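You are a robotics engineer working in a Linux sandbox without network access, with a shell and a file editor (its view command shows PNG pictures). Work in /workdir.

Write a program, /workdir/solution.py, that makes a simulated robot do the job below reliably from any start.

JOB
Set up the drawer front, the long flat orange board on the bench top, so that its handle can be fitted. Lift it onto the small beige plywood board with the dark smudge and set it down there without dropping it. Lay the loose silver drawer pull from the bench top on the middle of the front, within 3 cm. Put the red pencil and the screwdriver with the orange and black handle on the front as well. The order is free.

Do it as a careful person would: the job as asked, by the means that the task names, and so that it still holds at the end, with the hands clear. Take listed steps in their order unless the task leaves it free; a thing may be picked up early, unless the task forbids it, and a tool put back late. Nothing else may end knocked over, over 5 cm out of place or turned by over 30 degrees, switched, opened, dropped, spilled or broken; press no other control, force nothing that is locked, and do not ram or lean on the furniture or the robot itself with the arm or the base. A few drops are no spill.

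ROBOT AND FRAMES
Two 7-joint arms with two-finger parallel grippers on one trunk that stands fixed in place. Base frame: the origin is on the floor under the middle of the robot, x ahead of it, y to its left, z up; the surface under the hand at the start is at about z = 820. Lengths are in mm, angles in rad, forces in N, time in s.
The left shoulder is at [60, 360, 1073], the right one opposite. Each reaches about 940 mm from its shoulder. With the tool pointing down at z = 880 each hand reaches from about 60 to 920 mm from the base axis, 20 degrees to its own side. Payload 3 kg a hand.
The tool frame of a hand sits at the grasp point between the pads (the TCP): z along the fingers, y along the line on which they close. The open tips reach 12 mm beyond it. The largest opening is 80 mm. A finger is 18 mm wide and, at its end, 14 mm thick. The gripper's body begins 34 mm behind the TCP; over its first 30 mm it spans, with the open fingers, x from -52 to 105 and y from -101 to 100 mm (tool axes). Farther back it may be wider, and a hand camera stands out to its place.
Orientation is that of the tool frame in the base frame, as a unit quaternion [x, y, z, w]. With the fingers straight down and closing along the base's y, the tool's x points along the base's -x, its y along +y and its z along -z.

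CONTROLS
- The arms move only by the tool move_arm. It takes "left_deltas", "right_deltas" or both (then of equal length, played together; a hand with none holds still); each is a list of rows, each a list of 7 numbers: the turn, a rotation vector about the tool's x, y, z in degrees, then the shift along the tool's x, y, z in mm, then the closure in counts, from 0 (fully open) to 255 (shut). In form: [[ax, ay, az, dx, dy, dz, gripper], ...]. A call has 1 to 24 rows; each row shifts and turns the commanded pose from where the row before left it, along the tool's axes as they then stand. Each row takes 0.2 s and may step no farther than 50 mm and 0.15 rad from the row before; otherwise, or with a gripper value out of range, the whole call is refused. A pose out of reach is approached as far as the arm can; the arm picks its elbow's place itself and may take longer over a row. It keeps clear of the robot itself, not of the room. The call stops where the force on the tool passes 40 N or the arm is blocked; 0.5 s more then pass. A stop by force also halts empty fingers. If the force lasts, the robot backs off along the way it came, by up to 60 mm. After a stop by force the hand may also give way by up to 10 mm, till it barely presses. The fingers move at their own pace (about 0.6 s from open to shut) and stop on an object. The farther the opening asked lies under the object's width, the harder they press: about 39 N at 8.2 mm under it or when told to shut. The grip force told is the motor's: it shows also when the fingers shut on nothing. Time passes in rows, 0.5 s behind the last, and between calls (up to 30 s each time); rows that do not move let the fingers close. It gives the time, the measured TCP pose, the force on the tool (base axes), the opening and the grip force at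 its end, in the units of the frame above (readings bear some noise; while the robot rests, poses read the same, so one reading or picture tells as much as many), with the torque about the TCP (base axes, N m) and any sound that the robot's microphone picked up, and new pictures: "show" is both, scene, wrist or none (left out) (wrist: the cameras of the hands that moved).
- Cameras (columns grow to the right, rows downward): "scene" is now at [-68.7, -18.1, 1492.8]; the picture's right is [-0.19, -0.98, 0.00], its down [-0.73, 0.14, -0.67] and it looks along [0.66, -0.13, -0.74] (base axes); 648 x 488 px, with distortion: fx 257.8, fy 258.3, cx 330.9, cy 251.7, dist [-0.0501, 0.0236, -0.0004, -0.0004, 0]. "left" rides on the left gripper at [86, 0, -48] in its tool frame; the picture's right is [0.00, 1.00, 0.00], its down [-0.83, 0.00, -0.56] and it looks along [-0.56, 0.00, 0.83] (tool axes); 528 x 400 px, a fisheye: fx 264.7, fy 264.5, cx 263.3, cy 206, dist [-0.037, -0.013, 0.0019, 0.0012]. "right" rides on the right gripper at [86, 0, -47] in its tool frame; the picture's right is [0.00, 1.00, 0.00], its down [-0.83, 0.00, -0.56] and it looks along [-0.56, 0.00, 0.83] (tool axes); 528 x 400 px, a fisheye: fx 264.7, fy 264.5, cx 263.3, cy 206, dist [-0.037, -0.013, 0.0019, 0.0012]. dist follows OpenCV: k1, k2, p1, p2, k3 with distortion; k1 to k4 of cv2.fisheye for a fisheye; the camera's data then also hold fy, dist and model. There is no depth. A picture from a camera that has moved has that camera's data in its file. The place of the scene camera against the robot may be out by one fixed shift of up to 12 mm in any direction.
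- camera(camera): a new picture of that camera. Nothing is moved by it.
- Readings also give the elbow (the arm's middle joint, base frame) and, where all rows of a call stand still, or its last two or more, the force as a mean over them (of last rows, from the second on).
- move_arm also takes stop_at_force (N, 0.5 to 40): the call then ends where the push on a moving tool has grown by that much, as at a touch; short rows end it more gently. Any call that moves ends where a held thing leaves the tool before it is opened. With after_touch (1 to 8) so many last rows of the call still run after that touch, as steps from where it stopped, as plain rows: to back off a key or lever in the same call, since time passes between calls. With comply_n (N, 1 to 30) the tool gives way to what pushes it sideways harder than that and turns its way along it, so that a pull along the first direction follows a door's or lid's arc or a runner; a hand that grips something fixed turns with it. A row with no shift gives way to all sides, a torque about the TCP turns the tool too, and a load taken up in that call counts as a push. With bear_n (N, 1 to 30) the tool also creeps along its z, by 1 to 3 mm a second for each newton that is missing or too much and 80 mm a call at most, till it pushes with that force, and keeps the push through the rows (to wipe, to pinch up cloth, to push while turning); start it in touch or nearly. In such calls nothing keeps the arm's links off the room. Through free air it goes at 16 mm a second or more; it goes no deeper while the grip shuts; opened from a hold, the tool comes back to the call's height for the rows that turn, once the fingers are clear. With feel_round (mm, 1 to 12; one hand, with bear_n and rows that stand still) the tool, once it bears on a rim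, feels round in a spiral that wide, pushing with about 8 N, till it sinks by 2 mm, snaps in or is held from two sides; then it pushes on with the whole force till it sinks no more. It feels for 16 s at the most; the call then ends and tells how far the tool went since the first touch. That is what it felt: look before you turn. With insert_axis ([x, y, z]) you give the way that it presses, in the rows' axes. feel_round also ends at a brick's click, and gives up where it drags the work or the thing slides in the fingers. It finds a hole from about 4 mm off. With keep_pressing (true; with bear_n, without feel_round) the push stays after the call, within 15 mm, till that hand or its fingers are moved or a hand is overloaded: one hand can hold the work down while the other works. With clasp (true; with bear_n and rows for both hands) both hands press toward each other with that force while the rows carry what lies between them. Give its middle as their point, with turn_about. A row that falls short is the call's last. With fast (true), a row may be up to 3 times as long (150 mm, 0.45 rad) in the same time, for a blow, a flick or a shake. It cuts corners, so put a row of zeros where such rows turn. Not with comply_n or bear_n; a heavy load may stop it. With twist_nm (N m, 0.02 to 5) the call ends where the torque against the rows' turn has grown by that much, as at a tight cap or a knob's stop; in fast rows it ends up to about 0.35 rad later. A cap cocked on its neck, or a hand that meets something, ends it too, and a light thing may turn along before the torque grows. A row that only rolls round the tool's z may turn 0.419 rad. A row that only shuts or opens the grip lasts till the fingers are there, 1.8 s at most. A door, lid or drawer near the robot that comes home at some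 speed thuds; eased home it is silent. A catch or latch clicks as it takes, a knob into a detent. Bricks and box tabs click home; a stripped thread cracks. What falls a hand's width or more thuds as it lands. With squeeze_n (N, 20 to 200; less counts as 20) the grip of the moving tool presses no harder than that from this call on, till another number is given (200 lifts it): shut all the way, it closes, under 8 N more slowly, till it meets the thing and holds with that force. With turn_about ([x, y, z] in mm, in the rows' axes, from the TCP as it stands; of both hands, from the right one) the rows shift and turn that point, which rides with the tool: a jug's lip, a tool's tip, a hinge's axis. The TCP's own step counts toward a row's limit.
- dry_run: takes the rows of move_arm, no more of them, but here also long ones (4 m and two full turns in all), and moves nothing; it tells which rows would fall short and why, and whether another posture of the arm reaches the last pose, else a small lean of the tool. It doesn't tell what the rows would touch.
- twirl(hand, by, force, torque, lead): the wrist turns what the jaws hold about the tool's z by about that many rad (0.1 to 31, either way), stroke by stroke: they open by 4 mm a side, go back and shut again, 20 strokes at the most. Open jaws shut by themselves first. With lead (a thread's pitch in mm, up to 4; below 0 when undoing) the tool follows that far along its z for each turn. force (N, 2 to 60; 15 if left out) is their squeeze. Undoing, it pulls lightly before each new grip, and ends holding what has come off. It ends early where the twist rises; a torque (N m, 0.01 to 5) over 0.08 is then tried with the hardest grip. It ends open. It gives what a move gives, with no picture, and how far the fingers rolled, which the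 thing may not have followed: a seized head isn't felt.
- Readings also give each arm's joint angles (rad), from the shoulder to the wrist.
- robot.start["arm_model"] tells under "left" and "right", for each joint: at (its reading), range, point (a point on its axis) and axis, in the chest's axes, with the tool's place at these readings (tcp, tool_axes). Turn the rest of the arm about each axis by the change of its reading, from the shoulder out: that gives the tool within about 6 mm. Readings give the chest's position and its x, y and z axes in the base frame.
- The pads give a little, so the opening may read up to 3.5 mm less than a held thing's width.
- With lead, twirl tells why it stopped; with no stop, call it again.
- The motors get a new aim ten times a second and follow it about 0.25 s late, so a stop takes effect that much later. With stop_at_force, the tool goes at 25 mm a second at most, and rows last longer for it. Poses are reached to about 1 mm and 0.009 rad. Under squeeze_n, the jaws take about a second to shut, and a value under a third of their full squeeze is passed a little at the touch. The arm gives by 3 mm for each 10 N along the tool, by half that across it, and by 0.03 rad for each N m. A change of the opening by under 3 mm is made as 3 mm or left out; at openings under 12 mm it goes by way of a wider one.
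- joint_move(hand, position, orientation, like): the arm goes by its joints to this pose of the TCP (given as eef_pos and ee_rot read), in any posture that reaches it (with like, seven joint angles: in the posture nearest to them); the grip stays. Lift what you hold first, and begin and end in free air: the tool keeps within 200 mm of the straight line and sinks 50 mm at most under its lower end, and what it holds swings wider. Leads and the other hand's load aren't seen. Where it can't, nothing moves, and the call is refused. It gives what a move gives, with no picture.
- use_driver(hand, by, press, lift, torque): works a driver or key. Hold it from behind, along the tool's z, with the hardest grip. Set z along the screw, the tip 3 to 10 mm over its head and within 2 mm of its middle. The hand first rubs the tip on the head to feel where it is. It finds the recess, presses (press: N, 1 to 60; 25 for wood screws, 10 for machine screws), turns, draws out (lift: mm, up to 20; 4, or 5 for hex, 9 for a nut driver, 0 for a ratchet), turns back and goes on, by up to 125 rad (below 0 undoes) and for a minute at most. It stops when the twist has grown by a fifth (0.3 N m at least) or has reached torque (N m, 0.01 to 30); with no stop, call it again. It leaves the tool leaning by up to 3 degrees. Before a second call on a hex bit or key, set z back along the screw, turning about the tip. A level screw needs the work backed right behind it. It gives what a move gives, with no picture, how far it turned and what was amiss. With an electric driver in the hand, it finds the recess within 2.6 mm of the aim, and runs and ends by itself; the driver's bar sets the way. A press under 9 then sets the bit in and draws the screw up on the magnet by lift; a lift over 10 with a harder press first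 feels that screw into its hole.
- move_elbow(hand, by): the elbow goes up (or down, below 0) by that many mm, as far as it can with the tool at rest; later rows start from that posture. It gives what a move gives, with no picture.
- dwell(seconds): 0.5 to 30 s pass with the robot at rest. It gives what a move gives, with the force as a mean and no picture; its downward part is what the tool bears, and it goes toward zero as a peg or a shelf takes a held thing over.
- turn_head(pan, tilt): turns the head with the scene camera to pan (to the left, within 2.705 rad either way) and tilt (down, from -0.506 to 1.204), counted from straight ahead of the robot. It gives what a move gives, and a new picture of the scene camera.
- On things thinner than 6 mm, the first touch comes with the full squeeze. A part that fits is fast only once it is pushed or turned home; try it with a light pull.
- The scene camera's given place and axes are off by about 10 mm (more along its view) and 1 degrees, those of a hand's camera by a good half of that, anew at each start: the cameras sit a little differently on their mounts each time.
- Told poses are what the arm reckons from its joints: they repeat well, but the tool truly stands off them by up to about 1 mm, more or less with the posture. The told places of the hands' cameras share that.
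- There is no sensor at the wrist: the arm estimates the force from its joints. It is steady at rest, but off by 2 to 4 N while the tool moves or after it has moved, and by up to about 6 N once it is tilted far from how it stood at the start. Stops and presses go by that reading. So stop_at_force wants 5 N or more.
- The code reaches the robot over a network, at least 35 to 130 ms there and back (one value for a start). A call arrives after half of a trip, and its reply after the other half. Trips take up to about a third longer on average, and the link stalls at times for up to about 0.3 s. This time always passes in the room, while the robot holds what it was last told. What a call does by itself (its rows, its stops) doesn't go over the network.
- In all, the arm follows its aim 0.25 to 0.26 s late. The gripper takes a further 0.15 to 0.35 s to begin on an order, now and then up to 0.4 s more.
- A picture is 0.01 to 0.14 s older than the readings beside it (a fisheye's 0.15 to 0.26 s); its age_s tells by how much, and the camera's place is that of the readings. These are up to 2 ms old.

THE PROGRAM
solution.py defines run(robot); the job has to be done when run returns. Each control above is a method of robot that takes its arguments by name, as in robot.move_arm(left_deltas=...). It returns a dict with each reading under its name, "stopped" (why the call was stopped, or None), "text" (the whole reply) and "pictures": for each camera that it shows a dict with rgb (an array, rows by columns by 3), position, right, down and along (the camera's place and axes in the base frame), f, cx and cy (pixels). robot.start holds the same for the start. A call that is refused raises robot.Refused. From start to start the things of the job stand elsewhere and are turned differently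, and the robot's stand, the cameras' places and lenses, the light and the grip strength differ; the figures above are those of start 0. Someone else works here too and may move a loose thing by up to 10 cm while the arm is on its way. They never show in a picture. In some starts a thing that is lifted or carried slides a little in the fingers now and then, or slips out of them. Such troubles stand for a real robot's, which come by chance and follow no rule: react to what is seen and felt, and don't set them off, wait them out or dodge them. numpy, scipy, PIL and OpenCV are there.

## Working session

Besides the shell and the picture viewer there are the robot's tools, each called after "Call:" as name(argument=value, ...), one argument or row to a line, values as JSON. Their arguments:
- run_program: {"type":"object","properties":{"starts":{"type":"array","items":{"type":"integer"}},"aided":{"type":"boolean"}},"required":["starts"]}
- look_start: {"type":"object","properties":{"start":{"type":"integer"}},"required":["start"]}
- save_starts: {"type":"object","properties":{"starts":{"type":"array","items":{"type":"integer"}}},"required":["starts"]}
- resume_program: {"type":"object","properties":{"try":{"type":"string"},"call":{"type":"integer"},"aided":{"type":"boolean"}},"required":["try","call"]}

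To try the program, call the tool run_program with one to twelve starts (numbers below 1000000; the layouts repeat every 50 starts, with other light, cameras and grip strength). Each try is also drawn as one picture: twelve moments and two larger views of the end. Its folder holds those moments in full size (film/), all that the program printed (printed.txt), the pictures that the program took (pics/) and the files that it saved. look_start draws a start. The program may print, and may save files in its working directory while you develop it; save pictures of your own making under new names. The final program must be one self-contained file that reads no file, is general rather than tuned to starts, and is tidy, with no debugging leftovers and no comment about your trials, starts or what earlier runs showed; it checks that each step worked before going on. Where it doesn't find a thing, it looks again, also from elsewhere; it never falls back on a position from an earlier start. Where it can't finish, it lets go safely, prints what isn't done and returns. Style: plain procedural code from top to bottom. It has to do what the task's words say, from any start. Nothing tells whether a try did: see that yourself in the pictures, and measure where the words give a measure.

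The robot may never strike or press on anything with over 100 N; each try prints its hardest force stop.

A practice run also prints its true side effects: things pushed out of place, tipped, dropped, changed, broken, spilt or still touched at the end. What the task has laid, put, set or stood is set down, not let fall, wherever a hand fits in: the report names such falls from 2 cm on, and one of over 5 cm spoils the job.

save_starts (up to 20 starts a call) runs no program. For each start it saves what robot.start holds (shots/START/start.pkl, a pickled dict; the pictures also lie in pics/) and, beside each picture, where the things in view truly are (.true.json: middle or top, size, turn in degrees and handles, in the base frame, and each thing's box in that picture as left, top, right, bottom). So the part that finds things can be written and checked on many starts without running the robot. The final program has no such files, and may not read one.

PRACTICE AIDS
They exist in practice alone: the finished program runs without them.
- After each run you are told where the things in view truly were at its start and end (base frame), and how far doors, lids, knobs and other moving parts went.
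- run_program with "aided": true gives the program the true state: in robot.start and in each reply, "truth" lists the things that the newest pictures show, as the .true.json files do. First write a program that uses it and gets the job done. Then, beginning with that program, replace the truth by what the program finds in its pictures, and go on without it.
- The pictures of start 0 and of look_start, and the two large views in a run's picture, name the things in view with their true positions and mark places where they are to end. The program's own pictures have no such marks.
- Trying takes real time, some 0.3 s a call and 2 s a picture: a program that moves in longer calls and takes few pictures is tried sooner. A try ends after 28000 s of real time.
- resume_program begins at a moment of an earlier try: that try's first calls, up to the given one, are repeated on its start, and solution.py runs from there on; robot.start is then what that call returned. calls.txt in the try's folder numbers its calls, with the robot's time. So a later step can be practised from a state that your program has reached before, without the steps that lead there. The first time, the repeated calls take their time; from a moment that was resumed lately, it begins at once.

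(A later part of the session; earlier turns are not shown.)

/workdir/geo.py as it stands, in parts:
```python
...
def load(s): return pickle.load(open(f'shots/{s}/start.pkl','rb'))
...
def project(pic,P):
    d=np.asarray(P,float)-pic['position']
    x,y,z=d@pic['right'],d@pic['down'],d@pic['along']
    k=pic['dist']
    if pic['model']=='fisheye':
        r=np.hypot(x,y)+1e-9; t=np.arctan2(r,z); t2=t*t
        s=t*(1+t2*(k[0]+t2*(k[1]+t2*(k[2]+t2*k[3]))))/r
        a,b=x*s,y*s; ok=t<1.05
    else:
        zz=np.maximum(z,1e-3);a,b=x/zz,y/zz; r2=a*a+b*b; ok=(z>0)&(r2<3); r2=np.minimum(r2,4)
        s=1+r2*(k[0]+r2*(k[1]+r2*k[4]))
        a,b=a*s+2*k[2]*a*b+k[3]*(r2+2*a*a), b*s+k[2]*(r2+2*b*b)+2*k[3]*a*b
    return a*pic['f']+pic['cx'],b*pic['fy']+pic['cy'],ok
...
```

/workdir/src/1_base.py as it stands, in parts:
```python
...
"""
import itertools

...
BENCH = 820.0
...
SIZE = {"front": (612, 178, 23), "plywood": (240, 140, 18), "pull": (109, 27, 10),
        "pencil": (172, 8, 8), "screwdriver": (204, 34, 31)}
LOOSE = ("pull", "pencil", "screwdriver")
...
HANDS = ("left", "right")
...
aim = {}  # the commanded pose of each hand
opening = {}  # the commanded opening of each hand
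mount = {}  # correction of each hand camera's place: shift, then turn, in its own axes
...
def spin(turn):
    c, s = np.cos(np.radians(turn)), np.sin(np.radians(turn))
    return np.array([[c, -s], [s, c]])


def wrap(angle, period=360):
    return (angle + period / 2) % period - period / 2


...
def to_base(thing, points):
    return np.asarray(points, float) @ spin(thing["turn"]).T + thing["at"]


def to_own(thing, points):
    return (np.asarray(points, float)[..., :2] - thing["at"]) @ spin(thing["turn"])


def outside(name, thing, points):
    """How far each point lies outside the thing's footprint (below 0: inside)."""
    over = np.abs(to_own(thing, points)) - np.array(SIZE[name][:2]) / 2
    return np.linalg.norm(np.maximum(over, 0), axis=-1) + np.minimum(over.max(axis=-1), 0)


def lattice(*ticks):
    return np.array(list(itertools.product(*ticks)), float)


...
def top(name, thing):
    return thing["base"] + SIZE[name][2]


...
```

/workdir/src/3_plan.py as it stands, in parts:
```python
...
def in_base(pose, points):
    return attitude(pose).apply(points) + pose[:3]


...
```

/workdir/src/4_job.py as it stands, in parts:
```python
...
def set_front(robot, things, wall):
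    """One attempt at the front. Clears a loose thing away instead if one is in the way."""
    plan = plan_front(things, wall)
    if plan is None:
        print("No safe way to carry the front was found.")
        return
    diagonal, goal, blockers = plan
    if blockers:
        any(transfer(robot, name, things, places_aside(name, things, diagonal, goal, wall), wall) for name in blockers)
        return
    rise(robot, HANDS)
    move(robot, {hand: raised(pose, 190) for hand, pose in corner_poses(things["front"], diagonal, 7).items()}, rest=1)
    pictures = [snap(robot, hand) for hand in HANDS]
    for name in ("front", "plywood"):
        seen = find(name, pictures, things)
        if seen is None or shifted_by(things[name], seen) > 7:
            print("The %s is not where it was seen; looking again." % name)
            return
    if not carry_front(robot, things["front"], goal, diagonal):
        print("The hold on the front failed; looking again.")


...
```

View /workdir/v/a.png

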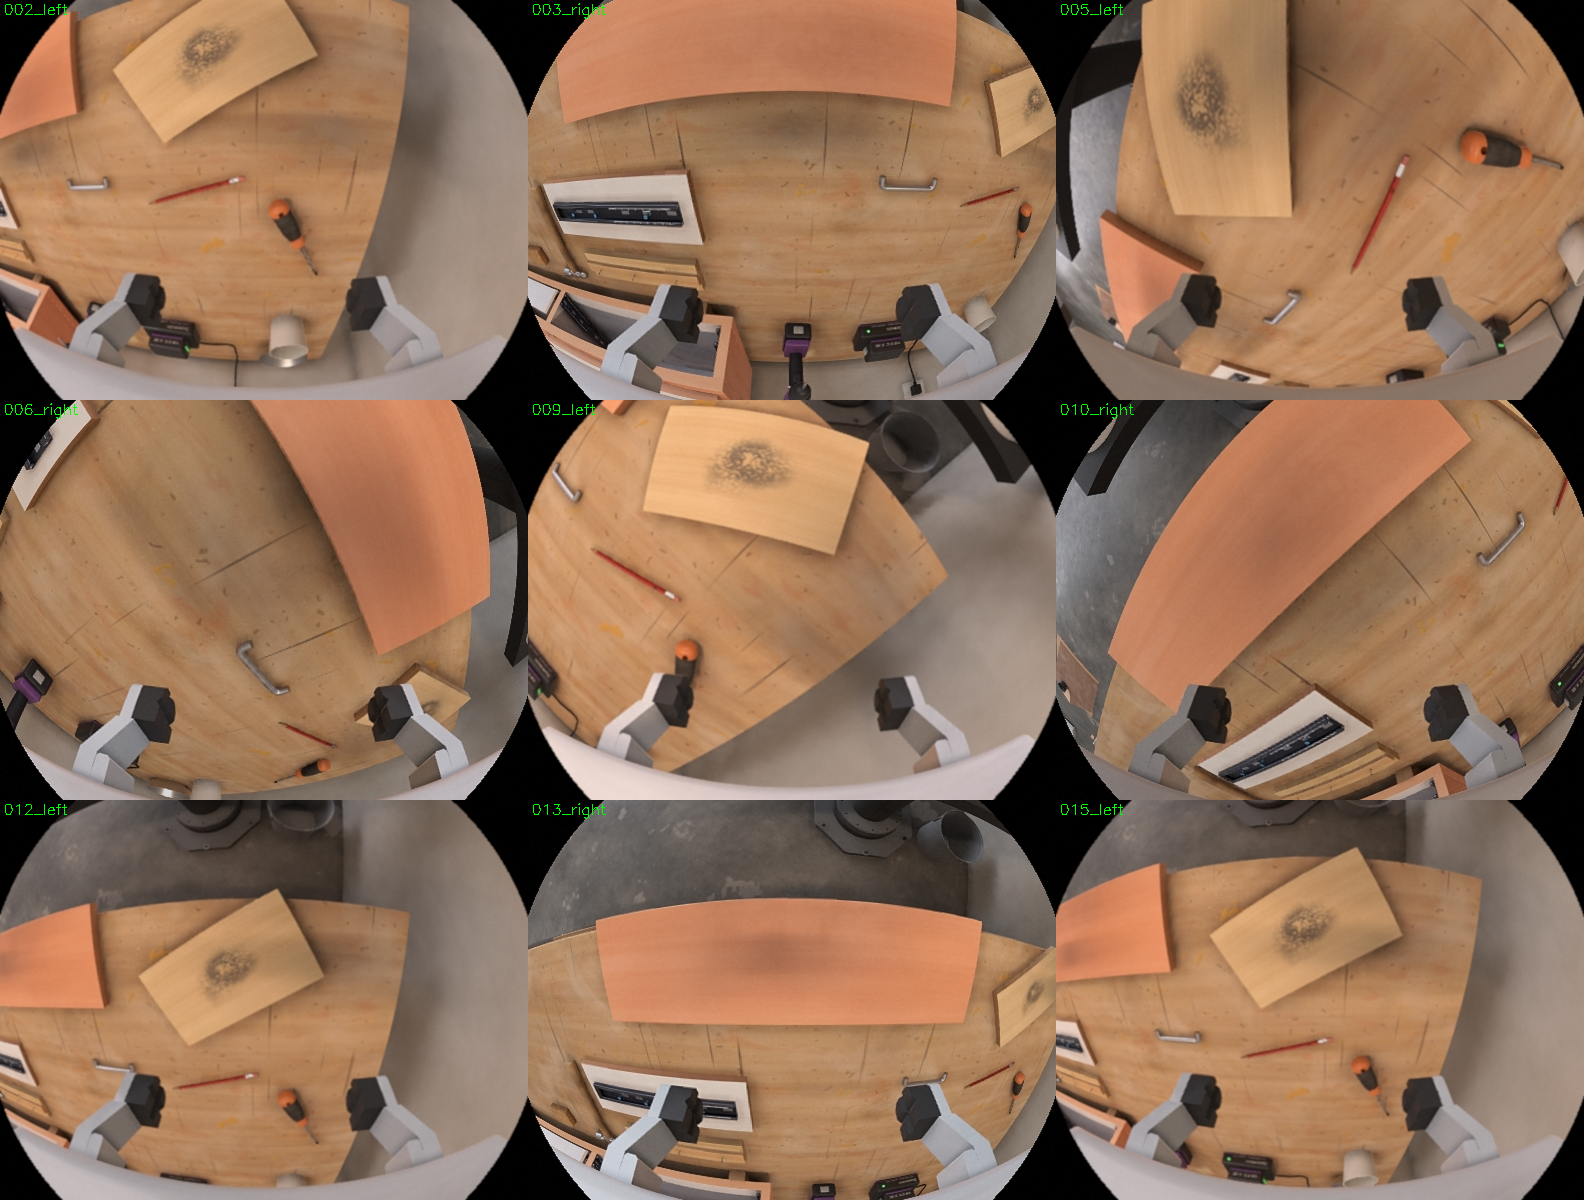

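```bash
cd /workdir && cat > src/2a_camera.py <<'E'
# ---------------------------------------------------------------- cameras

SWEEP = {"left": [(640, 260, 1120, 0, 0, 0), (660, 200, 1000, -60, 0, 0), (600, 300, 1060, 45, 0, 10),
                  (520, 240, 1120, 0, 0, 10)],
         "right": [(640, -240, 1120, 0, 0, 0), (660, -200, 1000, 60, 0, 0), (600, -260, 1060, -45, 0, 10),
                   (500, -320, 1120, 0, 0, 10)]}


def eye(picture, correction=None):
    """The place of the picture's camera and its axes (as rows), with the mount's correction."""
    correction = mount[picture["hand"]] if correction is None else correction
    axes = np.array([picture["right"], picture["down"], picture["along"]])
    tilt = Rotation.from_rotvec(correction[3:], degrees=True).as_matrix()
    return picture["position"] + correction[:3] @ axes, tilt.T @ axes


def sight_lines(picture, points):
    place, axes = eye(picture)
    return (points - place) @ axes.T


def project(picture, points):
    lines = sight_lines(picture, points)
    sideways = np.linalg.norm(lines[..., :2], axis=-1, keepdims=True) + 1e-9
    angle = np.minimum(np.arctan2(sideways, lines[..., 2:]), 1.5)
    bent = angle * np.polyval([*picture["dist"][::-1], 1], angle ** 2)
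    return lines[..., :2] * bent / sideways * (picture["f"], picture["fy"]) + (picture["cx"], picture["cy"])


def sample(picture, points):
    """The log colours that the picture has at a 2-D array of points, and whether it shows each of them."""
    pixels = project(picture, points).astype(np.float32)
    return (cv2.remap(picture["tones"], pixels, None, cv2.INTER_LINEAR),
            cv2.remap(picture["free"], pixels, None, cv2.INTER_NEAREST) > 0)


def develop(picture, hand):
    """Add the log colours, and a mask of what neither the lens's rim nor the camera's own hand hides."""
    picture = dict(picture, hand=hand)
    picture["tones"] = np.log(cv2.GaussianBlur(picture["rgb"].astype(np.float32), (0, 0), 0.6) + 6)
    rows, columns = np.indices(picture["rgb"].shape[:2])
    across, down = (columns - picture["cx"]) / picture["f"], (rows - picture["cy"]) / picture["f"]
    picture["free"] = np.uint8((np.hypot(across, down) < 0.96) & (down < 0.6 - 0.25 * across ** 2))
    inner = opening[hand] / 2
    finger = np.vstack([lattice((-16, 16), (inner - 7, inner + 21), (17,)),
                        lattice((-18, 18), (inner - 5, inner + 34), (-14,)), lattice((-18, 25), (inner, 75), (-34,))])
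    for side in (1, -1):
        corners = project(picture, in_base(aim[hand], finger * (1, side, 1)))
        cv2.fillConvexPoly(picture["free"], cv2.convexHull(np.int32(corners)), 0)
    return picture


def snap(robot, hand):
    return develop(robot.camera(camera=hand)["pictures"][hand], hand)


def plane(z, pitch):
    """A level grid of points over the working part of the bench; rows run along x, columns along y."""
    x, y = np.meshgrid(np.arange(280, 1020, pitch), np.arange(-780, 640, pitch), indexing="ij")
    return np.dstack([x, y, np.full(x.shape, z)])


def shared_spots(pictures):
    """Spots of the bench's grain found in two pictures each: the two indices and the sight lines in both."""
    grid, half, slack = plane(BENCH, 1.5), 14, 14
    grains, usable = [], []
    for picture in pictures:
        tones, shown = sample(picture, grid)
        green = tones[..., 1]
        grains.append(np.tanh(8 * (cv2.GaussianBlur(green, (0, 0), 1) - cv2.GaussianBlur(green, (0, 0), 4))))
        place = eye(picture)[0]
        steep = np.linalg.norm(grid - place, axis=-1) < 1.7 * (place[2] - BENCH)
        usable.append(ndimage.minimum_filter(shown, 2 * half + 9) & steep)
    matches, wide = [], half + slack
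    for first, second in itertools.combinations(range(len(pictures)), 2):
        spots = []
        for i, j in itertools.product(*(range(wide, count - wide, half) for count in grid.shape[:2])):
            if not (usable[first][i, j] and usable[second][i, j]):
                continue
            fit = cv2.matchTemplate(grains[second][i - wide:i + wide + 1, j - wide:j + wide + 1],
                                    grains[first][i - half:i + half + 1, j - half:j + half + 1], cv2.TM_CCOEFF_NORMED)
            crest = np.maximum(fit - fit.max() + 0.12, 0)
            if fit.max() > 0.55 and np.ptp(np.argwhere(crest), axis=0).max() < 9:
                shift = 1.5 * (np.array(ndimage.center_of_mass(crest)) - slack)
                spots.append((grid[i, j], grid[i, j] + (*shift, 0)))
        if spots:
            here, there = np.swapaxes(spots, 0, 1)
            matches.append((first, second, sight_lines(pictures[first], here), sight_lines(pictures[second], there)))
    return matches


def misfits(correction, pictures, matches):
    """How far apart the shared spots land on the bench with this correction, which is itself held small."""
    gaps = [correction / (15, 15, 15, 1.5, 1.5, 1.5)]
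    for first, second, *lines in matches:
        landed = []
        for index, own in zip((first, second), lines):
            place, axes = eye(pictures[index], correction)
            rays = own @ axes
            landed.append(place[:2] + rays[:, :2] * (BENCH - place[2]) / rays[:, 2:])
        gaps.append((landed[0] - landed[1]).ravel())
    return np.concatenate(gaps)


def fit_mount(hand, pictures):
    """Correct the camera's given place so that its pictures of the bench agree. True if they then do."""
    for scale in (2.0, 0.5):
        matches = shared_spots(pictures)
        fit = optimize.least_squares(misfits, mount[hand], loss="cauchy", f_scale=scale, args=(pictures, matches))
        mount[hand] = fit.x
    return (np.linalg.norm(fit.fun.reshape(-1, 2), axis=1) < 1.5).sum() > 40


E
cat > vd.py <<'E'
# offline vision dev helpers
import pickle,glob,os,sys,time,numpy as np,cv2
np.set_printoptions(precision=1,suppress=True,linewidth=220)
for f in ['1_base','2a_camera','2b_find','3_plan']:
    if os.path.exists(f'src/{f}.py'): exec(compile(open(f'src/{f}.py').read(),f'src/{f}.py','exec'))
TN={'taped drawer front':'front','plywood board':'plywood','drawer pull':'pull','pencil':'pencil','cross screwdriver':'screwdriver'}
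def rawpics(run):
    P=pickle.load(open(run+'/pics.pkl','rb'))
    F=sorted([f for f in glob.glob(run+'/pics/*.png') if not os.path.basename(f).startswith('000')],key=lambda f:int(os.path.basename(f).split('_')[0]))
    assert len(P)==len(F),(run,len(P),len(F))
    for p,f in zip(P,F): p['rgb']=cv2.imread(f)[:,:,::-1].copy(); p['file']=f
    return P
def dev(p):
    aim.update(p['aim']); opening.update(p['opening']); return develop(p,p['hand'])
def true_things(ps):
    T={}
    for p in ps:
        for t in p.get('truth') or []:
            if t['name'] in TN:
                n=TN[t['name']]; b=min((820,838,843,861),key=lambda v:abs(v-t['foot_top_z'][0]))
                T[n]={'at':np.array(t['centre'][:2],float),'turn':t['yaw']%180 if n=='front' else t['yaw'],'base':float(b)}
    return T
def calibrated(run,redo=False):
    P=rawpics(run); c=run+'/mount.pkl'
    if os.path.exists(c) and not redo: mount.update(pickle.load(open(c,'rb')))
    else:
        for h in HANDS:
            mount[h]=np.zeros(6); fit_mount(h,[dev(p) for p in P if p['hand']==h and 'calibrate' in p['who']])
        pickle.dump(mount,open(c,'wb'))
    return [dev(p) for p in P]
E
cat > t_cal.py <<'E'
from vd import *
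for run in sys.argv[1:]:
    P=rawpics(run)
    for h in HANDS:
        t=time.time(); mount[h]=np.zeros(6); ps=[dev(p) for p in P if p['hand']==h and 'calibrate' in p['who']]
        ok=fit_mount(h,ps); t=time.time()-t; m=shared_spots(ps); r=np.linalg.norm(misfits(mount[h],ps,m)[6:].reshape(-1,2),axis=1)
        print(run,h,ok,np.round(mount[h],2).tolist(),len(r),(r<1.5).sum(),'med %.2f'%np.median(r),[len(x[2]) for x in m],'%.1fs'%t)
E
python3 t_cal.py runs/012_start1 runs/013_start*; python3 -c "import scipy,cv2,numpy;print(scipy.__version__,cv2.__version__,numpy.__version__)"
```

```text
runs/012_start1 left True [-0.83, -2.74, -0.61, 0.46, 0.11, 0.8] 1289 990 med 0.73 [199, 305, 270, 144, 153, 218] 2.1s
runs/012_start1 right True [-2.96, -0.93, -1.43, -0.38, -0.43, 0.48] 849 651 med 0.67 [167, 235, 161, 118, 87, 81] 1.9s
runs/013_start0 left True [3.56, 3.37, -6.58, -0.18, 0.05, -0.24] 1322 933 med 0.94 [204, 274, 289, 153, 171, 231] 2.0s
runs/013_start0 right True [-3.4, 1.47, 2.27, -0.26, 0.09, -0.45] 930 779 med 0.53 [182, 247, 184, 125, 104, 88] 2.0s
runs/013_start13 left True [-1.88, -3.0, -6.08, 0.2, 0.61, 0.57] 1301 794 med 1.12 [218, 267, 286, 152, 172, 206] 2.1s
runs/013_start13 right True [1.48, 7.1, 4.1, -0.08, 0.21, -0.32] 1052 863 med 0.81 [186, 266, 236, 136, 120, 108] 1.9s
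runs/013_start2 left True [2.01, 6.58, 4.73, 0.28, 0.36, -0.22] 1386 1157 med 0.65 [193, 300, 303, 144, 168, 278] 2.0s
runs/013_start2 right True [-4.01, 2.02, 1.04, 0.48, -0.21, 0.08] 910 683 med 0.82 [184, 233, 159, 142, 92, 100] 1.9s
runs/013_start3 left True [-2.35, -2.58, -9.71, 0.38, 0.3, 0.39] 1248 939 med 0.77 [202, 265, 263, 144, 160, 214] 2.0s
runs/013_start3 right True [0.23, -7.58, 10.62, -1.05, 0.2, -0.07] 1012 867 med 0.61 [181, 262, 208, 138, 107, 116] 1.8s
runs/013_start4 left True [2.36, 0.56, 10.16, -0.19, 0.57, -0.09] 1302 1127 med 0.62 [207, 263, 269, 152, 186, 225] 1.8s
runs/013_start4 right True [3.74, -0.21, 14.13, 0.15, -0.11, 0.15] 863 697 med 0.73 [164, 230, 168, 120, 98, 83] 1.8s
runs/013_start5 left True [-3.74, -1.38, -2.52, -0.61, -0.05, 0.05] 1167 795 med 0.94 [180, 251, 260, 123, 149, 204] 2.0s
runs/013_start5 right True [1.12, 2.86, -0.27, 0.21, -0.88, 0.01] 867 699 med 0.71 [170, 230, 164, 126, 97, 80] 1.9s
runs/013_start7 left True [-3.67, 2.82, -0.53, -0.05, 0.21, 0.71] 1404 1066 med 0.74 [206, 310, 307, 144, 181, 256] 2.0s
runs/013_start7 right True [-0.62, 0.67, -8.3, -0.07, -0.24, -0.23] 1227 982 med 0.73 [220, 291, 247, 173, 145, 151] 1.9s
runs/013_start8 left True [1.48, 0.89, -13.8, 0.17, -0.54, 0.23] 1344 1050 med 0.67 [209, 310, 280, 156, 167, 222] 1.9s
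runs/013_start8 right True [2.14, 2.56, -1.29, -0.19, 0.2, 0.18] 819 642 med 0.68 [165, 233, 143, 115, 90, 73] 1.8s
1.16.1 4.12.0 2.3.5
```

```bash
cd /workdir && cat > t_crop.py <<'E'
from vd import *
run=sys.argv[1]; P=calibrated(run)
rows=[]
for name in LOOSE:
    tiles=[]
    for p in P:
        T=true_things([p])
        if name not in T: continue
        t=T[name]; g=np.dstack(np.meshgrid(np.arange(-120,120,.75),np.arange(-33,33,.75)))
        pts=np.dstack([to_base(t,g),np.full(g.shape[:2],t['base']+SIZE[name][2]/2)])
        tones,ok=sample(p,pts); im=np.clip(np.exp(tones)-6,0,255); im[~ok]*=.6; im=np.ascontiguousarray(im.astype('u1')[:,:,::-1])
        L,W=np.array(SIZE[name][:2])/2/.75
        for sx in(-1,1):
            for sy in(-1,1): cv2.circle(im,(int(160+sx*L),int(44+sy*W)),1,(0,255,0),-1)
        cv2.putText(im,os.path.basename(p['file'])[:-4],(2,10),0,.35,(255,255,255)); tiles.append(im)
    tiles=tiles[:9]+tiles[-5:]
    while len(tiles)<14: tiles.append(tiles[0]*0)
    rows.append(np.vstack(tiles))
cv2.imwrite('v/a.png',np.hstack(rows))
ims=[]
for p in P[0:2]+P[-3:-2]:
    i=p['rgb'][:,:,::-1].copy(); i[p['free']==0,1]//=2; ims.append(i)
cv2.imwrite('v/b.png',np.hstack(ims))
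E
python3 t_crop.py runs/013_start8
```

```text
(no output)
```

View /workdir/v/a.png

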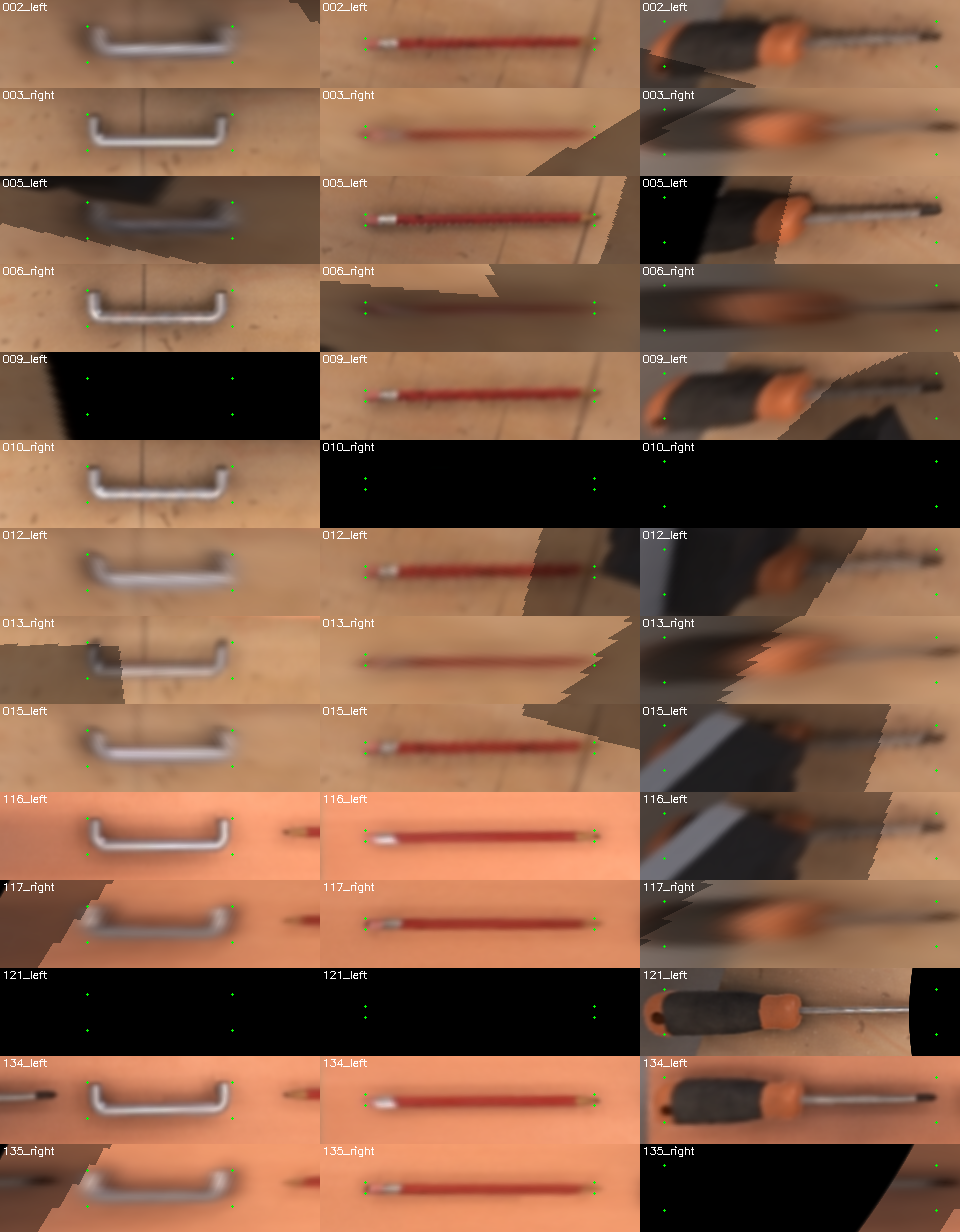

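View /workdir/v/b.png

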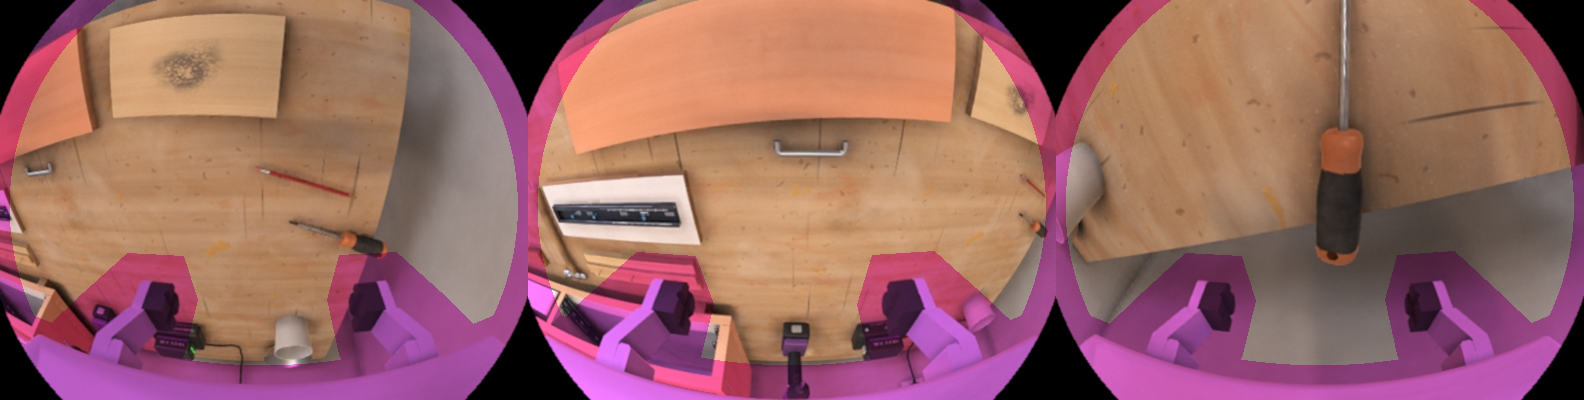

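```bash
cd /workdir && python3 - <<'E'
import re
s=open('src/2a_camera.py').read()
s=s.replace('''    finger = np.vstack([lattice((-16, 16), (inner - 7, inner + 21), (17,)),
                        lattice((-18, 18), (inner - 5, inner + 34), (-14,)), lattice((-18, 25), (inner, 75), (-34,))])''','''    finger = np.vstack([lattice((-11, 11), (inner - 4, inner + 15), (13,)),
                        lattice((-12, 12), (inner, inner + 28), (-14,)), lattice((-14, 14), (inner + 8, 70), (-34,))])''')
s=s.replace("(down < 0.6 - 0.25 * across ** 2)","(down < 0.62 - 0.22 * across ** 2)")
open('src/2a_camera.py','w').write(s)
E
cat > t_col.py <<'E'
from vd import *
np.set_printoptions(precision=2)
S={'front':('front',lattice((-280,-200,200,280),(-80,80)),lattice((-280,-200,200,280),(-97,)),23),
'ply':('plywood',lattice((-100,0,100),(-63,63)),lattice((-100,0,100),(-80,80)),18),
'smudge':('plywood',lattice((-25,-15,0,15,25),(-12,0,12)),lattice((-70,70),(-45,45)),18),
'pull':('pull',lattice(range(-40,41,10),(7,)),lattice(range(-30,31,10),(-4,18)),5),
'pencil':('pencil',lattice(range(-50,51,10),(0,)),lattice(range(-50,51,10),(-10,10)),4),
'black':('screwdriver',lattice(range(-80,-45,10),(-8,0,8)),lattice(range(-80,-45,10),(-25,25)),16),
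'orange':('screwdriver',lattice((-20,-14,-8),(-6,0,6)),lattice((-20,-14,-8),(-23,23)),16),
'shaft':('screwdriver',lattice(range(15,60,10),(0,)),lattice(range(15,60,10),(-10,10)),16)}
D={}
f=lambda t:np.array([t[1],t[0]-t[1],t[1]-t[2]])
for run in sys.argv[1:]:
    for p in calibrated(run):
        T=true_things([p])
        for k,(n,i,o,z) in S.items():
            if n not in T or (n=='plywood' and T.get('front',{}).get('base',838)>821): continue
            t=T[n]; v=[]
            if np.linalg.norm(eye(p)[0][:2]-t['at'])>330: continue
            for q in (i,o):
                tones,ok=sample(p,np.insert(to_base(t,q),2,t['base']+z,axis=1)[None])
                if ok.mean()>.7: v.append(f(np.median(tones[ok],axis=0)))
            if len(v)==2: D.setdefault((k,t['base']>850),[]).append(np.r_[v[0],v[1],v[0]-v[1]])
for k in sorted(D):
    print(k,len(D[k])); print(np.percentile(D[k],[2,50,98],axis=0))
E
python3 t_col.py runs/012_start1 runs/013_start*
```

```text
('black', False) 47
[[ 3.75  0.11  0.05  4.13  0.15  0.15 -0.77 -0.21 -0.24]
 [ 4.06  0.15  0.14  4.65  0.3   0.32 -0.61 -0.15 -0.18]
 [ 4.21  0.19  0.2   4.84  0.35  0.39  0.02 -0.03 -0.04]]
('black', True) 18
[[ 3.88  0.08  0.07  4.48  0.45  0.29 -0.66 -0.38 -0.24]
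 [ 4.02  0.13  0.11  4.64  0.48  0.33 -0.62 -0.36 -0.22]
 [ 4.19  0.16  0.14  4.83  0.51  0.36 -0.59 -0.32 -0.18]]
('front', False) 67
[[ 4.81  0.37  0.28  4.69  0.24  0.27 -0.04  0.07 -0.05]
 [ 5.02  0.43  0.33  4.87  0.29  0.32  0.16  0.14  0.  ]
 [ 5.19  0.47  0.37  5.08  0.34  0.4   0.32  0.19  0.04]]
('orange', False) 50
[[ 4.4   0.52  0.41  4.48  0.22  0.25 -0.24  0.14  0.04]
 [ 4.68  0.59  0.48  4.76  0.31  0.32 -0.04  0.29  0.16]
 [ 4.85  0.62  0.54  4.9   0.4   0.38  0.11  0.34  0.25]]
('orange', True) 18
[[ 4.48  0.53  0.42  4.47  0.45  0.28 -0.17  0.07  0.1 ]
 [ 4.65  0.56  0.45  4.68  0.48  0.33 -0.01  0.09  0.12]
 [ 4.83  0.6   0.49  4.9   0.5   0.36  0.03  0.12  0.15]]
('pencil', False) 72
[[ 3.83  0.68  0.08  4.52  0.28  0.29 -0.94  0.38 -0.22]
 [ 4.12  0.86  0.24  4.8   0.31  0.34 -0.67  0.56 -0.1 ]
 [ 4.45  1.05  0.33  4.97  0.35  0.37 -0.38  0.71 -0.01]]
('pencil', True) 56
[[ 4.02  0.73  0.13  4.84  0.4   0.29 -0.82  0.3  -0.17]
 [ 4.24  0.89  0.24  4.95  0.45  0.34 -0.72  0.42 -0.09]
 [ 4.62  1.    0.34  5.14  0.53  0.42 -0.48  0.54 -0.03]]
('ply', False) 39
[[ 5.    0.19  0.28  4.57  0.23  0.26  0.24 -0.08 -0.05]
 [ 5.14  0.24  0.32  4.81  0.29  0.32  0.33 -0.06 -0.01]
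 [ 5.31  0.26  0.35  5.01  0.32  0.37  0.47 -0.02  0.06]]
('pull', False) 61
[[ 4.74  0.04  0.    4.44  0.24  0.24 -0.02 -0.25 -0.31]
 [ 5.08  0.1   0.05  4.8   0.29  0.31  0.28 -0.19 -0.25]
 [ 5.37  0.18  0.13  5.12  0.32  0.35  0.59 -0.12 -0.19]]
('pull', True) 24
[[ 4.81  0.05 -0.02  4.55  0.44  0.28  0.24 -0.41 -0.3 ]
 [ 5.16  0.09  0.06  4.71  0.47  0.33  0.43 -0.37 -0.27]
 [ 5.32  0.16  0.1   4.95  0.5   0.34  0.52 -0.32 -0.22]]
('shaft', False) 50
[[ 4.45  0.07  0.06  4.45  0.25  0.24 -0.21 -0.21 -0.24]
 [ 4.77  0.21  0.19  4.77  0.29  0.31 -0.01 -0.08 -0.11]
 [ 5.31  0.33  0.32  4.94  0.35  0.35  0.52  0.03  0.04]]
('shaft', True) 18
[[ 4.47  0.13  0.08  4.39  0.44  0.25 -0.04 -0.36 -0.24]
 [ 4.72  0.24  0.15  4.63  0.47  0.31  0.08 -0.24 -0.17]
 [ 5.07  0.32  0.21  4.86  0.51  0.37  0.5  -0.12 -0.09]]
('smudge', False) 46
[[ 4.62  0.19  0.24  4.97  0.2   0.29 -0.39 -0.03 -0.06]
 [ 4.88  0.23  0.29  5.14  0.24  0.33 -0.26 -0.01 -0.04]
 [ 5.01  0.27  0.33  5.26  0.27  0.35 -0.19  0.01 -0.01]]
```

```bash
cd /workdir && cat > src/2b_find.py <<'E'
# ---------------------------------------------------------------- finding things

# The parts that each thing is known by: a rectangle in its own axes (x from, x to, y from, y to), how far to
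# either side of its edge colours are compared, and weights of log red, green and blue that make the part stand out.
STEEL = (-2.5, 0, 2.5)
LOOKS = {"front": [((-306, 306, -89, 89), 6, (8, -8, 0))],
         "plywood": [((-120, 120, -70, 70), 6, (-3, 6, 0)), ((-38, 38, -27, 27), 18, (0, -5, 0))],
         "pull": [((-52, 52, 3, 11), 4, STEEL), ((-52, -44, -12, 11), 4, STEEL), ((44, 52, -12, 11), 4, STEEL)],
         "pencil": [((-68, 68, -4, 4), 4, (1.8, -4.5, 2.7))],
         "screwdriver": [((-96, -30, -16, 16), 6, (-1.6, 0, 0)), ((-30, 2, -13, 13), 6, (4, 0, -4)),
                         ((6, 98, -3, 3), 3, (-4.5, 0, 4))]}
LIKENESS = 0.3  # what a find must score at least


@functools.cache
def probes(name):
    """Pairs of points across the edges of a thing's parts: inner points, outer points, weights, side numbers."""
    pairs = []
    for part, ((x0, x1, y0, y1), reach, weights) in enumerate(LOOKS[name]):
        corners = np.array([(x0, y0), (x1, y0), (x1, y1), (x0, y1), (x0, y0)], float)
        for side, (start, end) in enumerate(zip(corners, corners[1:])):
            length = np.linalg.norm(end - start)
            outward = spin(-90) @ (end - start) / length
            for spot, share in itertools.product(np.linspace(start, end, int(length / 5) + 2)[1:-1], (0.4, 1)):
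                pairs.append((spot - share * reach * outward, spot + share * reach * outward, weights, 4 * part + side))
    return [np.array(column) for column in zip(*pairs)]


def contrasts(name, thing, pictures):
    """How well each pair of probes shows the edge that the thing would have there, and whether it is in view."""
    inner, outer, weights, _ = probes(name)
    own = np.array([inner, outer])
    spots = to_base(thing, own)
    heights = top(name, thing) - (name in LOOSE) * SIZE[name][2] / 2 + own[..., 0] * thing.get("slope", 0)
    total, trust = np.zeros(len(inner)), np.zeros(len(inner))
    for picture in pictures:
        place = eye(picture)[0]
        # Where a side face of the front is in view, its orange ends at that face's lower edge.
        facing = (name == "front") & (((spots[1] - spots[0]) * (place[:2] - spots[1])).sum(axis=1) > 0)
        points = np.dstack([spots, heights - 18 * facing])
        tones, shown = sample(picture, points)
        weight = shown.all(axis=0) * (300 / np.linalg.norm(points[0] - place, axis=1)) ** 6
        total += weight * np.tanh(((tones[0] - tones[1]) * weights).sum(axis=1))
        trust += weight
    seen = trust > 0.01
    return np.where(seen, total / np.maximum(trust, 0.01), 0), seen


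def likeness(name, thing, pictures):
    """The mean of the thing's edge contrast and that of its faintest side; 0 if too little of it is in view."""
    contrast, seen = contrasts(name, thing, pictures)
    sides = probes(name)[3]
    means = [contrast[chosen].mean() for side in set(sides) if (chosen := seen & (sides == side)).sum() >= 6]
    if seen.mean() < 0.62 or len(means) < (np.bincount(sides) >= 6).sum() - (name in ("plywood", "screwdriver")):
        return 0.0
    return (contrast[seen].mean() + min(means)) / 2


def refine(name, thing, pictures):
    """Shift and turn the thing till its edges lie on those in the pictures; the front may also rise and tip."""
    def moved(by):
        changed = dict(thing, at=thing["at"] + by[:2], turn=thing["turn"] + by[2] * 115 / SIZE[name][0])
        if name == "front":
            changed.update(base=thing["base"] + by[3], slope=by[4] / 300)
        return changed

    by = np.zeros(5 if name == "front" else 3)
    for step in (3, 1.5):
        simplex = by + step * np.vstack([np.zeros(len(by)), np.eye(len(by))])
        by = optimize.minimize(lambda trial: -contrasts(name, moved(trial), pictures)[0].mean(), by,
                               method="Nelder-Mead", options={"initial_simplex": simplex, "xatol": 0.2, "fatol": 1}).x
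    return moved(by)


def surface(points, things):
    """The height of the bench or board that a loose thing would lie on at each point."""
    heights = np.full(np.shape(points)[:-1], BENCH)
    for name in ("plywood", "front"):
        if name in things:
            heights = np.where(outside(name, things[name], points) < 0, top(name, things[name]), heights)
    return heights


def candidates(name, picture, base, things):
    """The few places and turns at which the picture looks most like the thing lying at that height."""
    pitch, step = (2.5, 5) if name in LOOSE else (5.0, 2)
    grid = plane(base + SIZE[name][2] * (0.5 if name in LOOSE else 1), pitch)
    tones, shown = sample(picture, grid)
    allowed = shown & (np.linalg.norm(grid - eye(picture)[0], axis=-1) < 1.8 * (eye(picture)[0][2] - base))
    if name in LOOSE:
        allowed &= surface(grid, things) == base
    if allowed.sum() < 50:
        return []
    nearest = ndimage.distance_transform_edt(~shown, return_distances=False, return_indices=True)
    tones = tones[tuple(nearest)] - np.median(tones[allowed], axis=0)

    inner, outer, weights, _ = probes(name)
    cues, layers = np.unique(weights, axis=0, return_inverse=True)
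    half = int(np.linalg.norm(outer, axis=1).max() / pitch) + 1
    rows, columns = ndimage.find_objects(allowed.astype(int))[0]
    maps = np.pad(np.clip(tones @ cues.T, -1, 1.3).astype(np.float32), ((half, half), (half, half), (0, 0)), "edge")
    maps = maps[rows.start:rows.stop + 2 * half, columns.start:columns.stop + 2 * half]
    turns = np.arange(0, 360 if name in ("pull", "screwdriver") else 180, step)
    fits = []
    for turn in turns:
        stencil = np.zeros((2 * half + 1, 2 * half + 1, len(cues)), np.float32)
        for points, sign in ((inner, 1), (outer, -1)):
            cells = np.rint(points @ spin(turn).T / pitch).astype(int) + half
            np.add.at(stencil, (*cells.T, layers.ravel()), sign)
        fits.append(cv2.matchTemplate(maps, stencil, cv2.TM_CCORR))
    fits, spots = np.array(fits), grid[rows, columns, :2]
    best = np.where(allowed[rows, columns], fits.max(axis=0), -np.inf)
    found = []
    for _ in range(8):
        i, j = np.unravel_index(best.argmax(), best.shape)
        found.append({"at": spots[i, j], "turn": float(turns[fits[:, i, j].argmax()]), "base": base})
        best[np.linalg.norm(spots - spots[i, j], axis=-1) < 45] = -np.inf
    return found


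def find(name, pictures, things):
    """The thing as the pictures show it, or None. A loose thing may lie on the boards that are among the things."""
    levels = [BENCH]
    if name == "front":
        levels.append(BENCH + SIZE["plywood"][2])
    elif name in LOOSE:
        levels += [top(board, things[board]) for board in ("plywood", "front") if board in things]
    rough = [thing for picture in pictures for base in levels for thing in candidates(name, picture, base, things)]
    rough.sort(key=lambda thing: -likeness(name, thing, pictures))
    best = max((refine(name, thing, pictures) for thing in rough[:4]),
               key=lambda thing: likeness(name, thing, pictures), default=None)
    if best is None or likeness(name, best, pictures) < LIKENESS:
        return None
    return best


E
sed -i 's/^import itertools/import functools\nimport itertools/' src/1_base.py
cat > t_find.py <<'E'
import vd
from vd import *
vd.LIKENESS=-1
for run in sys.argv[1:]:
    P=calibrated(run); G=[]
    for p in P:
        if G and G[-1][-1]['n']==p['n']-1: G[-1].append(p)
        else: G.append([p])
    K={}
    for gi,g in enumerate(G):
        T=true_things(g); K.update(T)
        if 0<gi<4: continue
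        out=[]; t0=time.time()
        for n in SIZE:
            if n not in K or (n=='plywood' and K['front']['base']>821) or (len(g)==1 and n not in LOOSE): continue
            f=find(n,g,K); tl=likeness(n,K[n],g)
            if f is None: out.append('%s none'%n[:3]); continue
            e=to_own(K[n],f['at']); a=wrap(f['turn']-K[n]['turn'],360 if n in('pull','screwdriver') else 180); l=likeness(n,f,g)
            if np.linalg.norm(e)>15 or abs(a)>10: out.append('%s FALSE %.2f(%.2f)@%d,%d'%(n[:3],l,tl,*f['at']))
            else: out.append('%s %.2f %.1f %.1f %.1f'%(n[:3],l,*e,a)+(' z%.1f s%.1f'%(f['base']-K[n]['base'],f.get('slope',0)*300) if n=='front' else ' LEVEL' if f['base']!=K[n]['base'] else ''))
        print(run[5:],g[0]['who'].split('/')[0][:5],'%.0fs'%(time.time()-t0),' | '.join(out),flush=True)
E
(python3 t_find.py runs/013_start0 runs/013_start2 > v/o1.txt 2>&1 &  python3 t_find.py runs/013_start8 runs/013_start13 > v/o2.txt 2>&1; wait); cat v/o1.txt v/o2.txt
```

```text
013_start0 calib 6s fro FALSE 0.19(0.00)@772,361 | ply 0.67 -0.0 -0.3 -0.1 | pul 0.34 -1.4 -1.0 0.4 | pen 0.66 6.5 -1.7 -0.4 | scr 0.23 6.5 -1.0 0.9
013_start0 w 7s fro 0.68 1.2 -0.3 0.3 z1.4 s-0.9 | ply 0.71 0.6 -0.9 -0.2 | pul FALSE 0.13(0.23)@417,-255 | pen 0.56 6.7 -0.8 -0.5 | scr 0.21 9.9 -1.8 1.0
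013_start0 set_f 5s fro 0.64 -0.2 -4.2 -0.4 z-5.0 s-1.3 | ply 0.64 1.0 -1.0 -0.3 | pul FALSE 0.16(0.00)@745,-441 | pen FALSE 0.26(0.35)@833,-710 | scr FALSE 0.18(0.00)@404,-162
013_start0 w 6s fro 0.58 3.3 0.8 -0.8 z1.0 s-3.7 | pul FALSE 0.13(0.21)@786,-414 | pen 0.55 7.0 -1.1 -0.3 | scr FALSE 0.20(0.05)@778,279
013_start0 trans 1s pul 0.58 -2.7 -0.2 0.1 | pen 0.75 -1.4 0.6 -0.0 | scr FALSE 0.14(0.00)@753,-11
013_start0 w 6s fro 0.58 4.1 0.9 -0.9 z0.8 s-4.3 | pul 0.64 0.2 -1.5 0.0 | pen 0.54 7.9 -1.3 -0.3 | scr FALSE 0.20(0.05)@778,280
013_start0 trans 1s pul FALSE 0.10(0.00)@787,126 | pen 0.85 7.5 -1.0 -0.4 | scr FALSE 0.19(0.00)@644,171
013_start0 w 6s fro 0.56 3.7 1.4 -0.9 z1.5 s-4.3 | pul 0.62 0.3 -1.7 0.1 | pen 0.64 5.1 -1.7 0.1 | scr FALSE 0.20(0.05)@778,279
013_start0 trans 1s pul FALSE 0.18(0.00)@931,352 | pen FALSE 0.13(0.00)@910,349 | scr 0.29 9.8 -0.7 -0.7
013_start0 w 6s fro 0.55 3.1 1.4 -0.8 z2.0 s-4.2 | pul 0.63 0.1 -1.7 0.2 | pen 0.63 5.0 -1.3 0.2 | scr FALSE 0.19(0.03)@731,304
013_start0 trans 1s pul FALSE 0.15(0.00)@879,388 | pen FALSE 0.10(0.00)@896,387 | scr 0.33 11.3 3.8 2.1
013_start0 w 6s fro 0.57 3.4 1.2 -0.8 z1.2 s-4.2 | pul 0.64 0.3 -1.5 0.1 | pen 0.64 5.1 -1.4 0.1 | scr 0.63 0.6 3.1 1.6 LEVEL
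013_start2 calib 6s fro FALSE 0.13(0.00)@785,413 | ply FALSE 0.40(0.00)@694,-686 | pul 0.44 0.1 -1.7 -0.2 | pen 0.68 6.7 -1.0 0.0 | scr 0.62 -0.8 -0.2 -2.0
013_start2 w 6s fro 0.60 2.3 -0.4 0.5 z1.8 s-0.8 | ply 0.66 0.5 1.2 -0.3 | pul 0.43 -0.3 -1.5 -0.2 | pen 0.60 5.0 -1.0 -0.0 | scr 0.55 -1.4 -0.7 -1.6
013_start2 set_f 5s fro 0.63 0.3 -6.6 1.0 z-6.3 s1.7 | ply 0.63 1.6 1.5 -0.2 | pul 0.42 -1.0 0.0 0.5 | pen FALSE 0.45(0.00)@693,194 | scr FALSE 0.11(0.00)@601,0
013_start2 w 5s fro 0.54 1.0 -1.3 0.1 z2.0 s-2.0 | pul 0.43 0.0 -1.2 -0.2 | pen 0.61 4.9 -1.1 0.0 | scr 0.53 -1.4 -0.4 -1.6
013_start2 trans 1s pul FALSE 0.13(0.00)@610,101 | pen 0.84 8.1 -0.4 0.0 | scr 0.30 -10.2 1.2 -1.1
013_start2 w 5s fro 0.56 0.1 -0.8 0.1 z2.2 s-3.1 | pul 0.42 0.7 -1.2 -0.1 | pen 0.63 4.0 1.5 -0.4 | scr 0.56 -0.4 -0.9 -1.6
013_start2 trans 1s pul FALSE 0.11(0.00)@776,332 | pen FALSE 0.09(0.00)@772,318 | scr 0.75 -1.0 0.2 -1.2
013_start2 w 6s fro 0.50 -0.5 -1.1 0.1 z8.7 s-7.4 | pul 0.44 0.3 -0.7 -0.5 | pen 0.62 4.9 1.1 -0.6 | scr 0.67 0.7 2.0 -0.4
013_start2 w 6s fro 0.58 2.6 -0.9 -0.1 z2.5 s-5.2 | pul 0.42 0.6 -1.3 -0.1 | pen 0.63 5.0 1.0 -0.6 | scr 0.67 1.4 2.0 -0.4
013_start2 w 6s fro 0.53 0.1 -1.2 -0.0 z2.7 s-2.8 | pul 0.43 0.4 -1.2 -0.2 | pen 0.63 4.9 1.0 -0.6 | scr 0.68 1.3 1.9 -0.4
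013_start2 w 5s fro 0.59 2.6 -0.9 -0.1 z2.2 s-4.7 | pul 0.43 0.3 -1.4 0.0 | pen 0.63 4.7 1.0 -0.6 | scr 0.68 1.3 2.0 -0.4
013_start2 w 5s fro 0.52 2.0 -1.2 -0.1 z3.5 s-5.4 | pul 0.43 0.3 -1.4 -0.1 | pen 0.64 4.7 1.0 -0.6 | scr 0.68 1.4 1.9 -0.5
013_start2 w 5s fro 0.59 2.5 -0.9 -0.1 z2.5 s-4.9 | pul 0.43 0.4 -1.4 -0.0 | pen 0.63 4.2 1.0 -0.7 | scr 0.67 1.3 2.0 -0.5
013_start8 calib 6s fro 0.62 2.3 -3.0 0.3 z-1.3 s0.1 | ply 0.67 -0.0 -0.2 -0.7 | pul 0.44 -2.1 -0.9 -0.0 | pen 0.72 5.6 -1.1 -0.7 | scr 0.58 -0.5 -1.2 -3.0
013_start8 w 7s fro 0.51 2.5 -1.4 0.4 z2.0 s-0.3 | ply 0.65 -0.0 0.1 -0.7 | pul 0.39 -1.5 -0.2 0.3 | pen 0.65 5.1 -0.8 -0.7 | scr FALSE 0.13(0.00)@694,-261
013_start8 set_f 5s fro 0.60 1.6 -6.2 -0.8 z-4.0 s-4.6 | ply 0.67 0.8 -2.3 -0.7 | pul FALSE 0.14(0.00)@783,-400 | pen FALSE 0.29(0.17)@827,-552 | scr FALSE 0.17(0.00)@417,-157
013_start8 w 6s fro 0.61 4.2 1.6 0.1 z1.8 s-3.6 | pul 0.33 -1.7 -0.4 0.1 | pen 0.66 4.8 -0.4 -0.7 | scr FALSE 0.09(0.00)@608,443
013_start8 trans 1s pul 0.45 -1.9 -0.5 -0.5 | pen FALSE 0.16(0.00)@699,-189 | scr FALSE 0.11(0.00)@701,-247
013_start8 w 6s fro 0.61 4.8 1.1 0.2 z1.9 s-2.9 | pul 0.60 -1.3 -1.1 0.1 | pen 0.64 6.0 -1.0 -0.7 | scr FALSE 0.16(0.00)@565,112
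013_start8 trans 1s pul FALSE 0.24(0.00)@842,345 | pen 0.87 3.0 0.5 -0.5 | scr FALSE 0.15(0.00)@812,303
013_start8 w 6s fro 0.59 4.0 1.6 0.1 z1.9 s-3.7 | pul 0.58 -0.1 -1.5 -0.1 | pen 0.62 6.5 -1.5 -0.6 | scr FALSE 0.16(0.00)@565,111
013_start8 trans 1s pul FALSE 0.18(-0.26)@583,466 | pen 0.84 0.3 -0.4 -0.6 | scr FALSE 0.16(0.00)@671,347
013_start8 w 6s fro 0.60 4.4 1.0 -0.9 z2.2 s-3.3 | pul 0.60 -0.5 -1.0 0.1 | pen 0.72 5.5 0.1 -0.2 | scr FALSE 0.18(0.00)@566,111
013_start8 trans 1s pul FALSE 0.18(0.00)@840,391 | pen FALSE 0.15(0.00)@832,350 | scr 0.64 -2.3 -0.9 -1.3
013_start8 w 6s fro 0.62 4.8 0.9 -0.7 z1.2 s-3.6 | pul 0.60 -0.3 -1.0 -0.8 | pen 0.70 5.2 0.7 -0.2 | scr 0.67 -0.2 -0.4 -0.8
013_start13 calib 6s fro FALSE 0.15(0.00)@638,-446 | ply 0.72 0.0 0.8 -0.0 | pul 0.43 -1.0 -0.6 0.3 | pen 0.73 5.1 -0.0 0.2 | scr FALSE 0.11(-0.10)@874,177
013_start13 w 7s fro 0.31 -8.9 -0.4 0.5 z10.2 s3.8 | ply 0.73 -1.5 1.0 -0.1 | pul 0.36 -2.1 0.8 0.3 | pen 0.66 4.9 1.8 -0.0 | scr FALSE 0.14(0.03)@444,225
013_start13 set_f 5s fro 0.59 1.5 -8.1 0.2 z-7.3 s-0.2 | ply 0.67 0.3 -0.0 0.1 | pul 0.49 -1.5 1.7 0.3 | pen 0.67 4.0 -0.6 1.2 | scr FALSE 0.15(0.00)@398,-356
013_start13 w 6s fro 0.59 0.6 -0.7 0.4 z1.6 s-0.3 | pul 0.35 -2.1 -1.1 0.8 | pen 0.67 4.4 -1.2 -0.2 | scr FALSE 0.08(-0.10)@747,-449
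013_start13 trans 1s pul 0.53 1.4 -1.3 0.5 | pen FALSE 0.16(0.00)@720,-92 | scr FALSE 0.18(0.00)@719,-29
013_start13 w 6s fro 0.56 -0.8 -0.9 0.3 z1.2 s0.7 | pul 0.62 0.6 -0.6 0.4 | pen 0.65 5.6 -1.2 0.2 | scr FALSE 0.16(-0.10)@584,294
013_start13 trans 1s pul FALSE 0.11(0.00)@863,172 | pen 0.86 5.5 0.6 0.3 | scr 0.48 2.4 3.1 2.1
013_start13 w 6s fro 0.58 -4.1 0.0 0.4 z1.3 s5.3 | pul 0.63 -0.5 -1.1 0.1 | pen 0.73 5.0 0.4 0.5 | scr FALSE 0.17(-0.11)@544,200
013_start13 trans 1s pul FALSE 0.15(0.00)@864,336 | pen FALSE 0.09(0.00)@875,348 | scr 0.36 11.4 -2.2 0.4
013_start13 w 6s fro 0.68 -3.9 -0.5 0.7 z-0.4 s3.7 | pul 0.64 0.6 -0.9 0.5 | pen 0.72 5.3 1.7 0.7 | scr FALSE 0.47(0.16)@588,313
```

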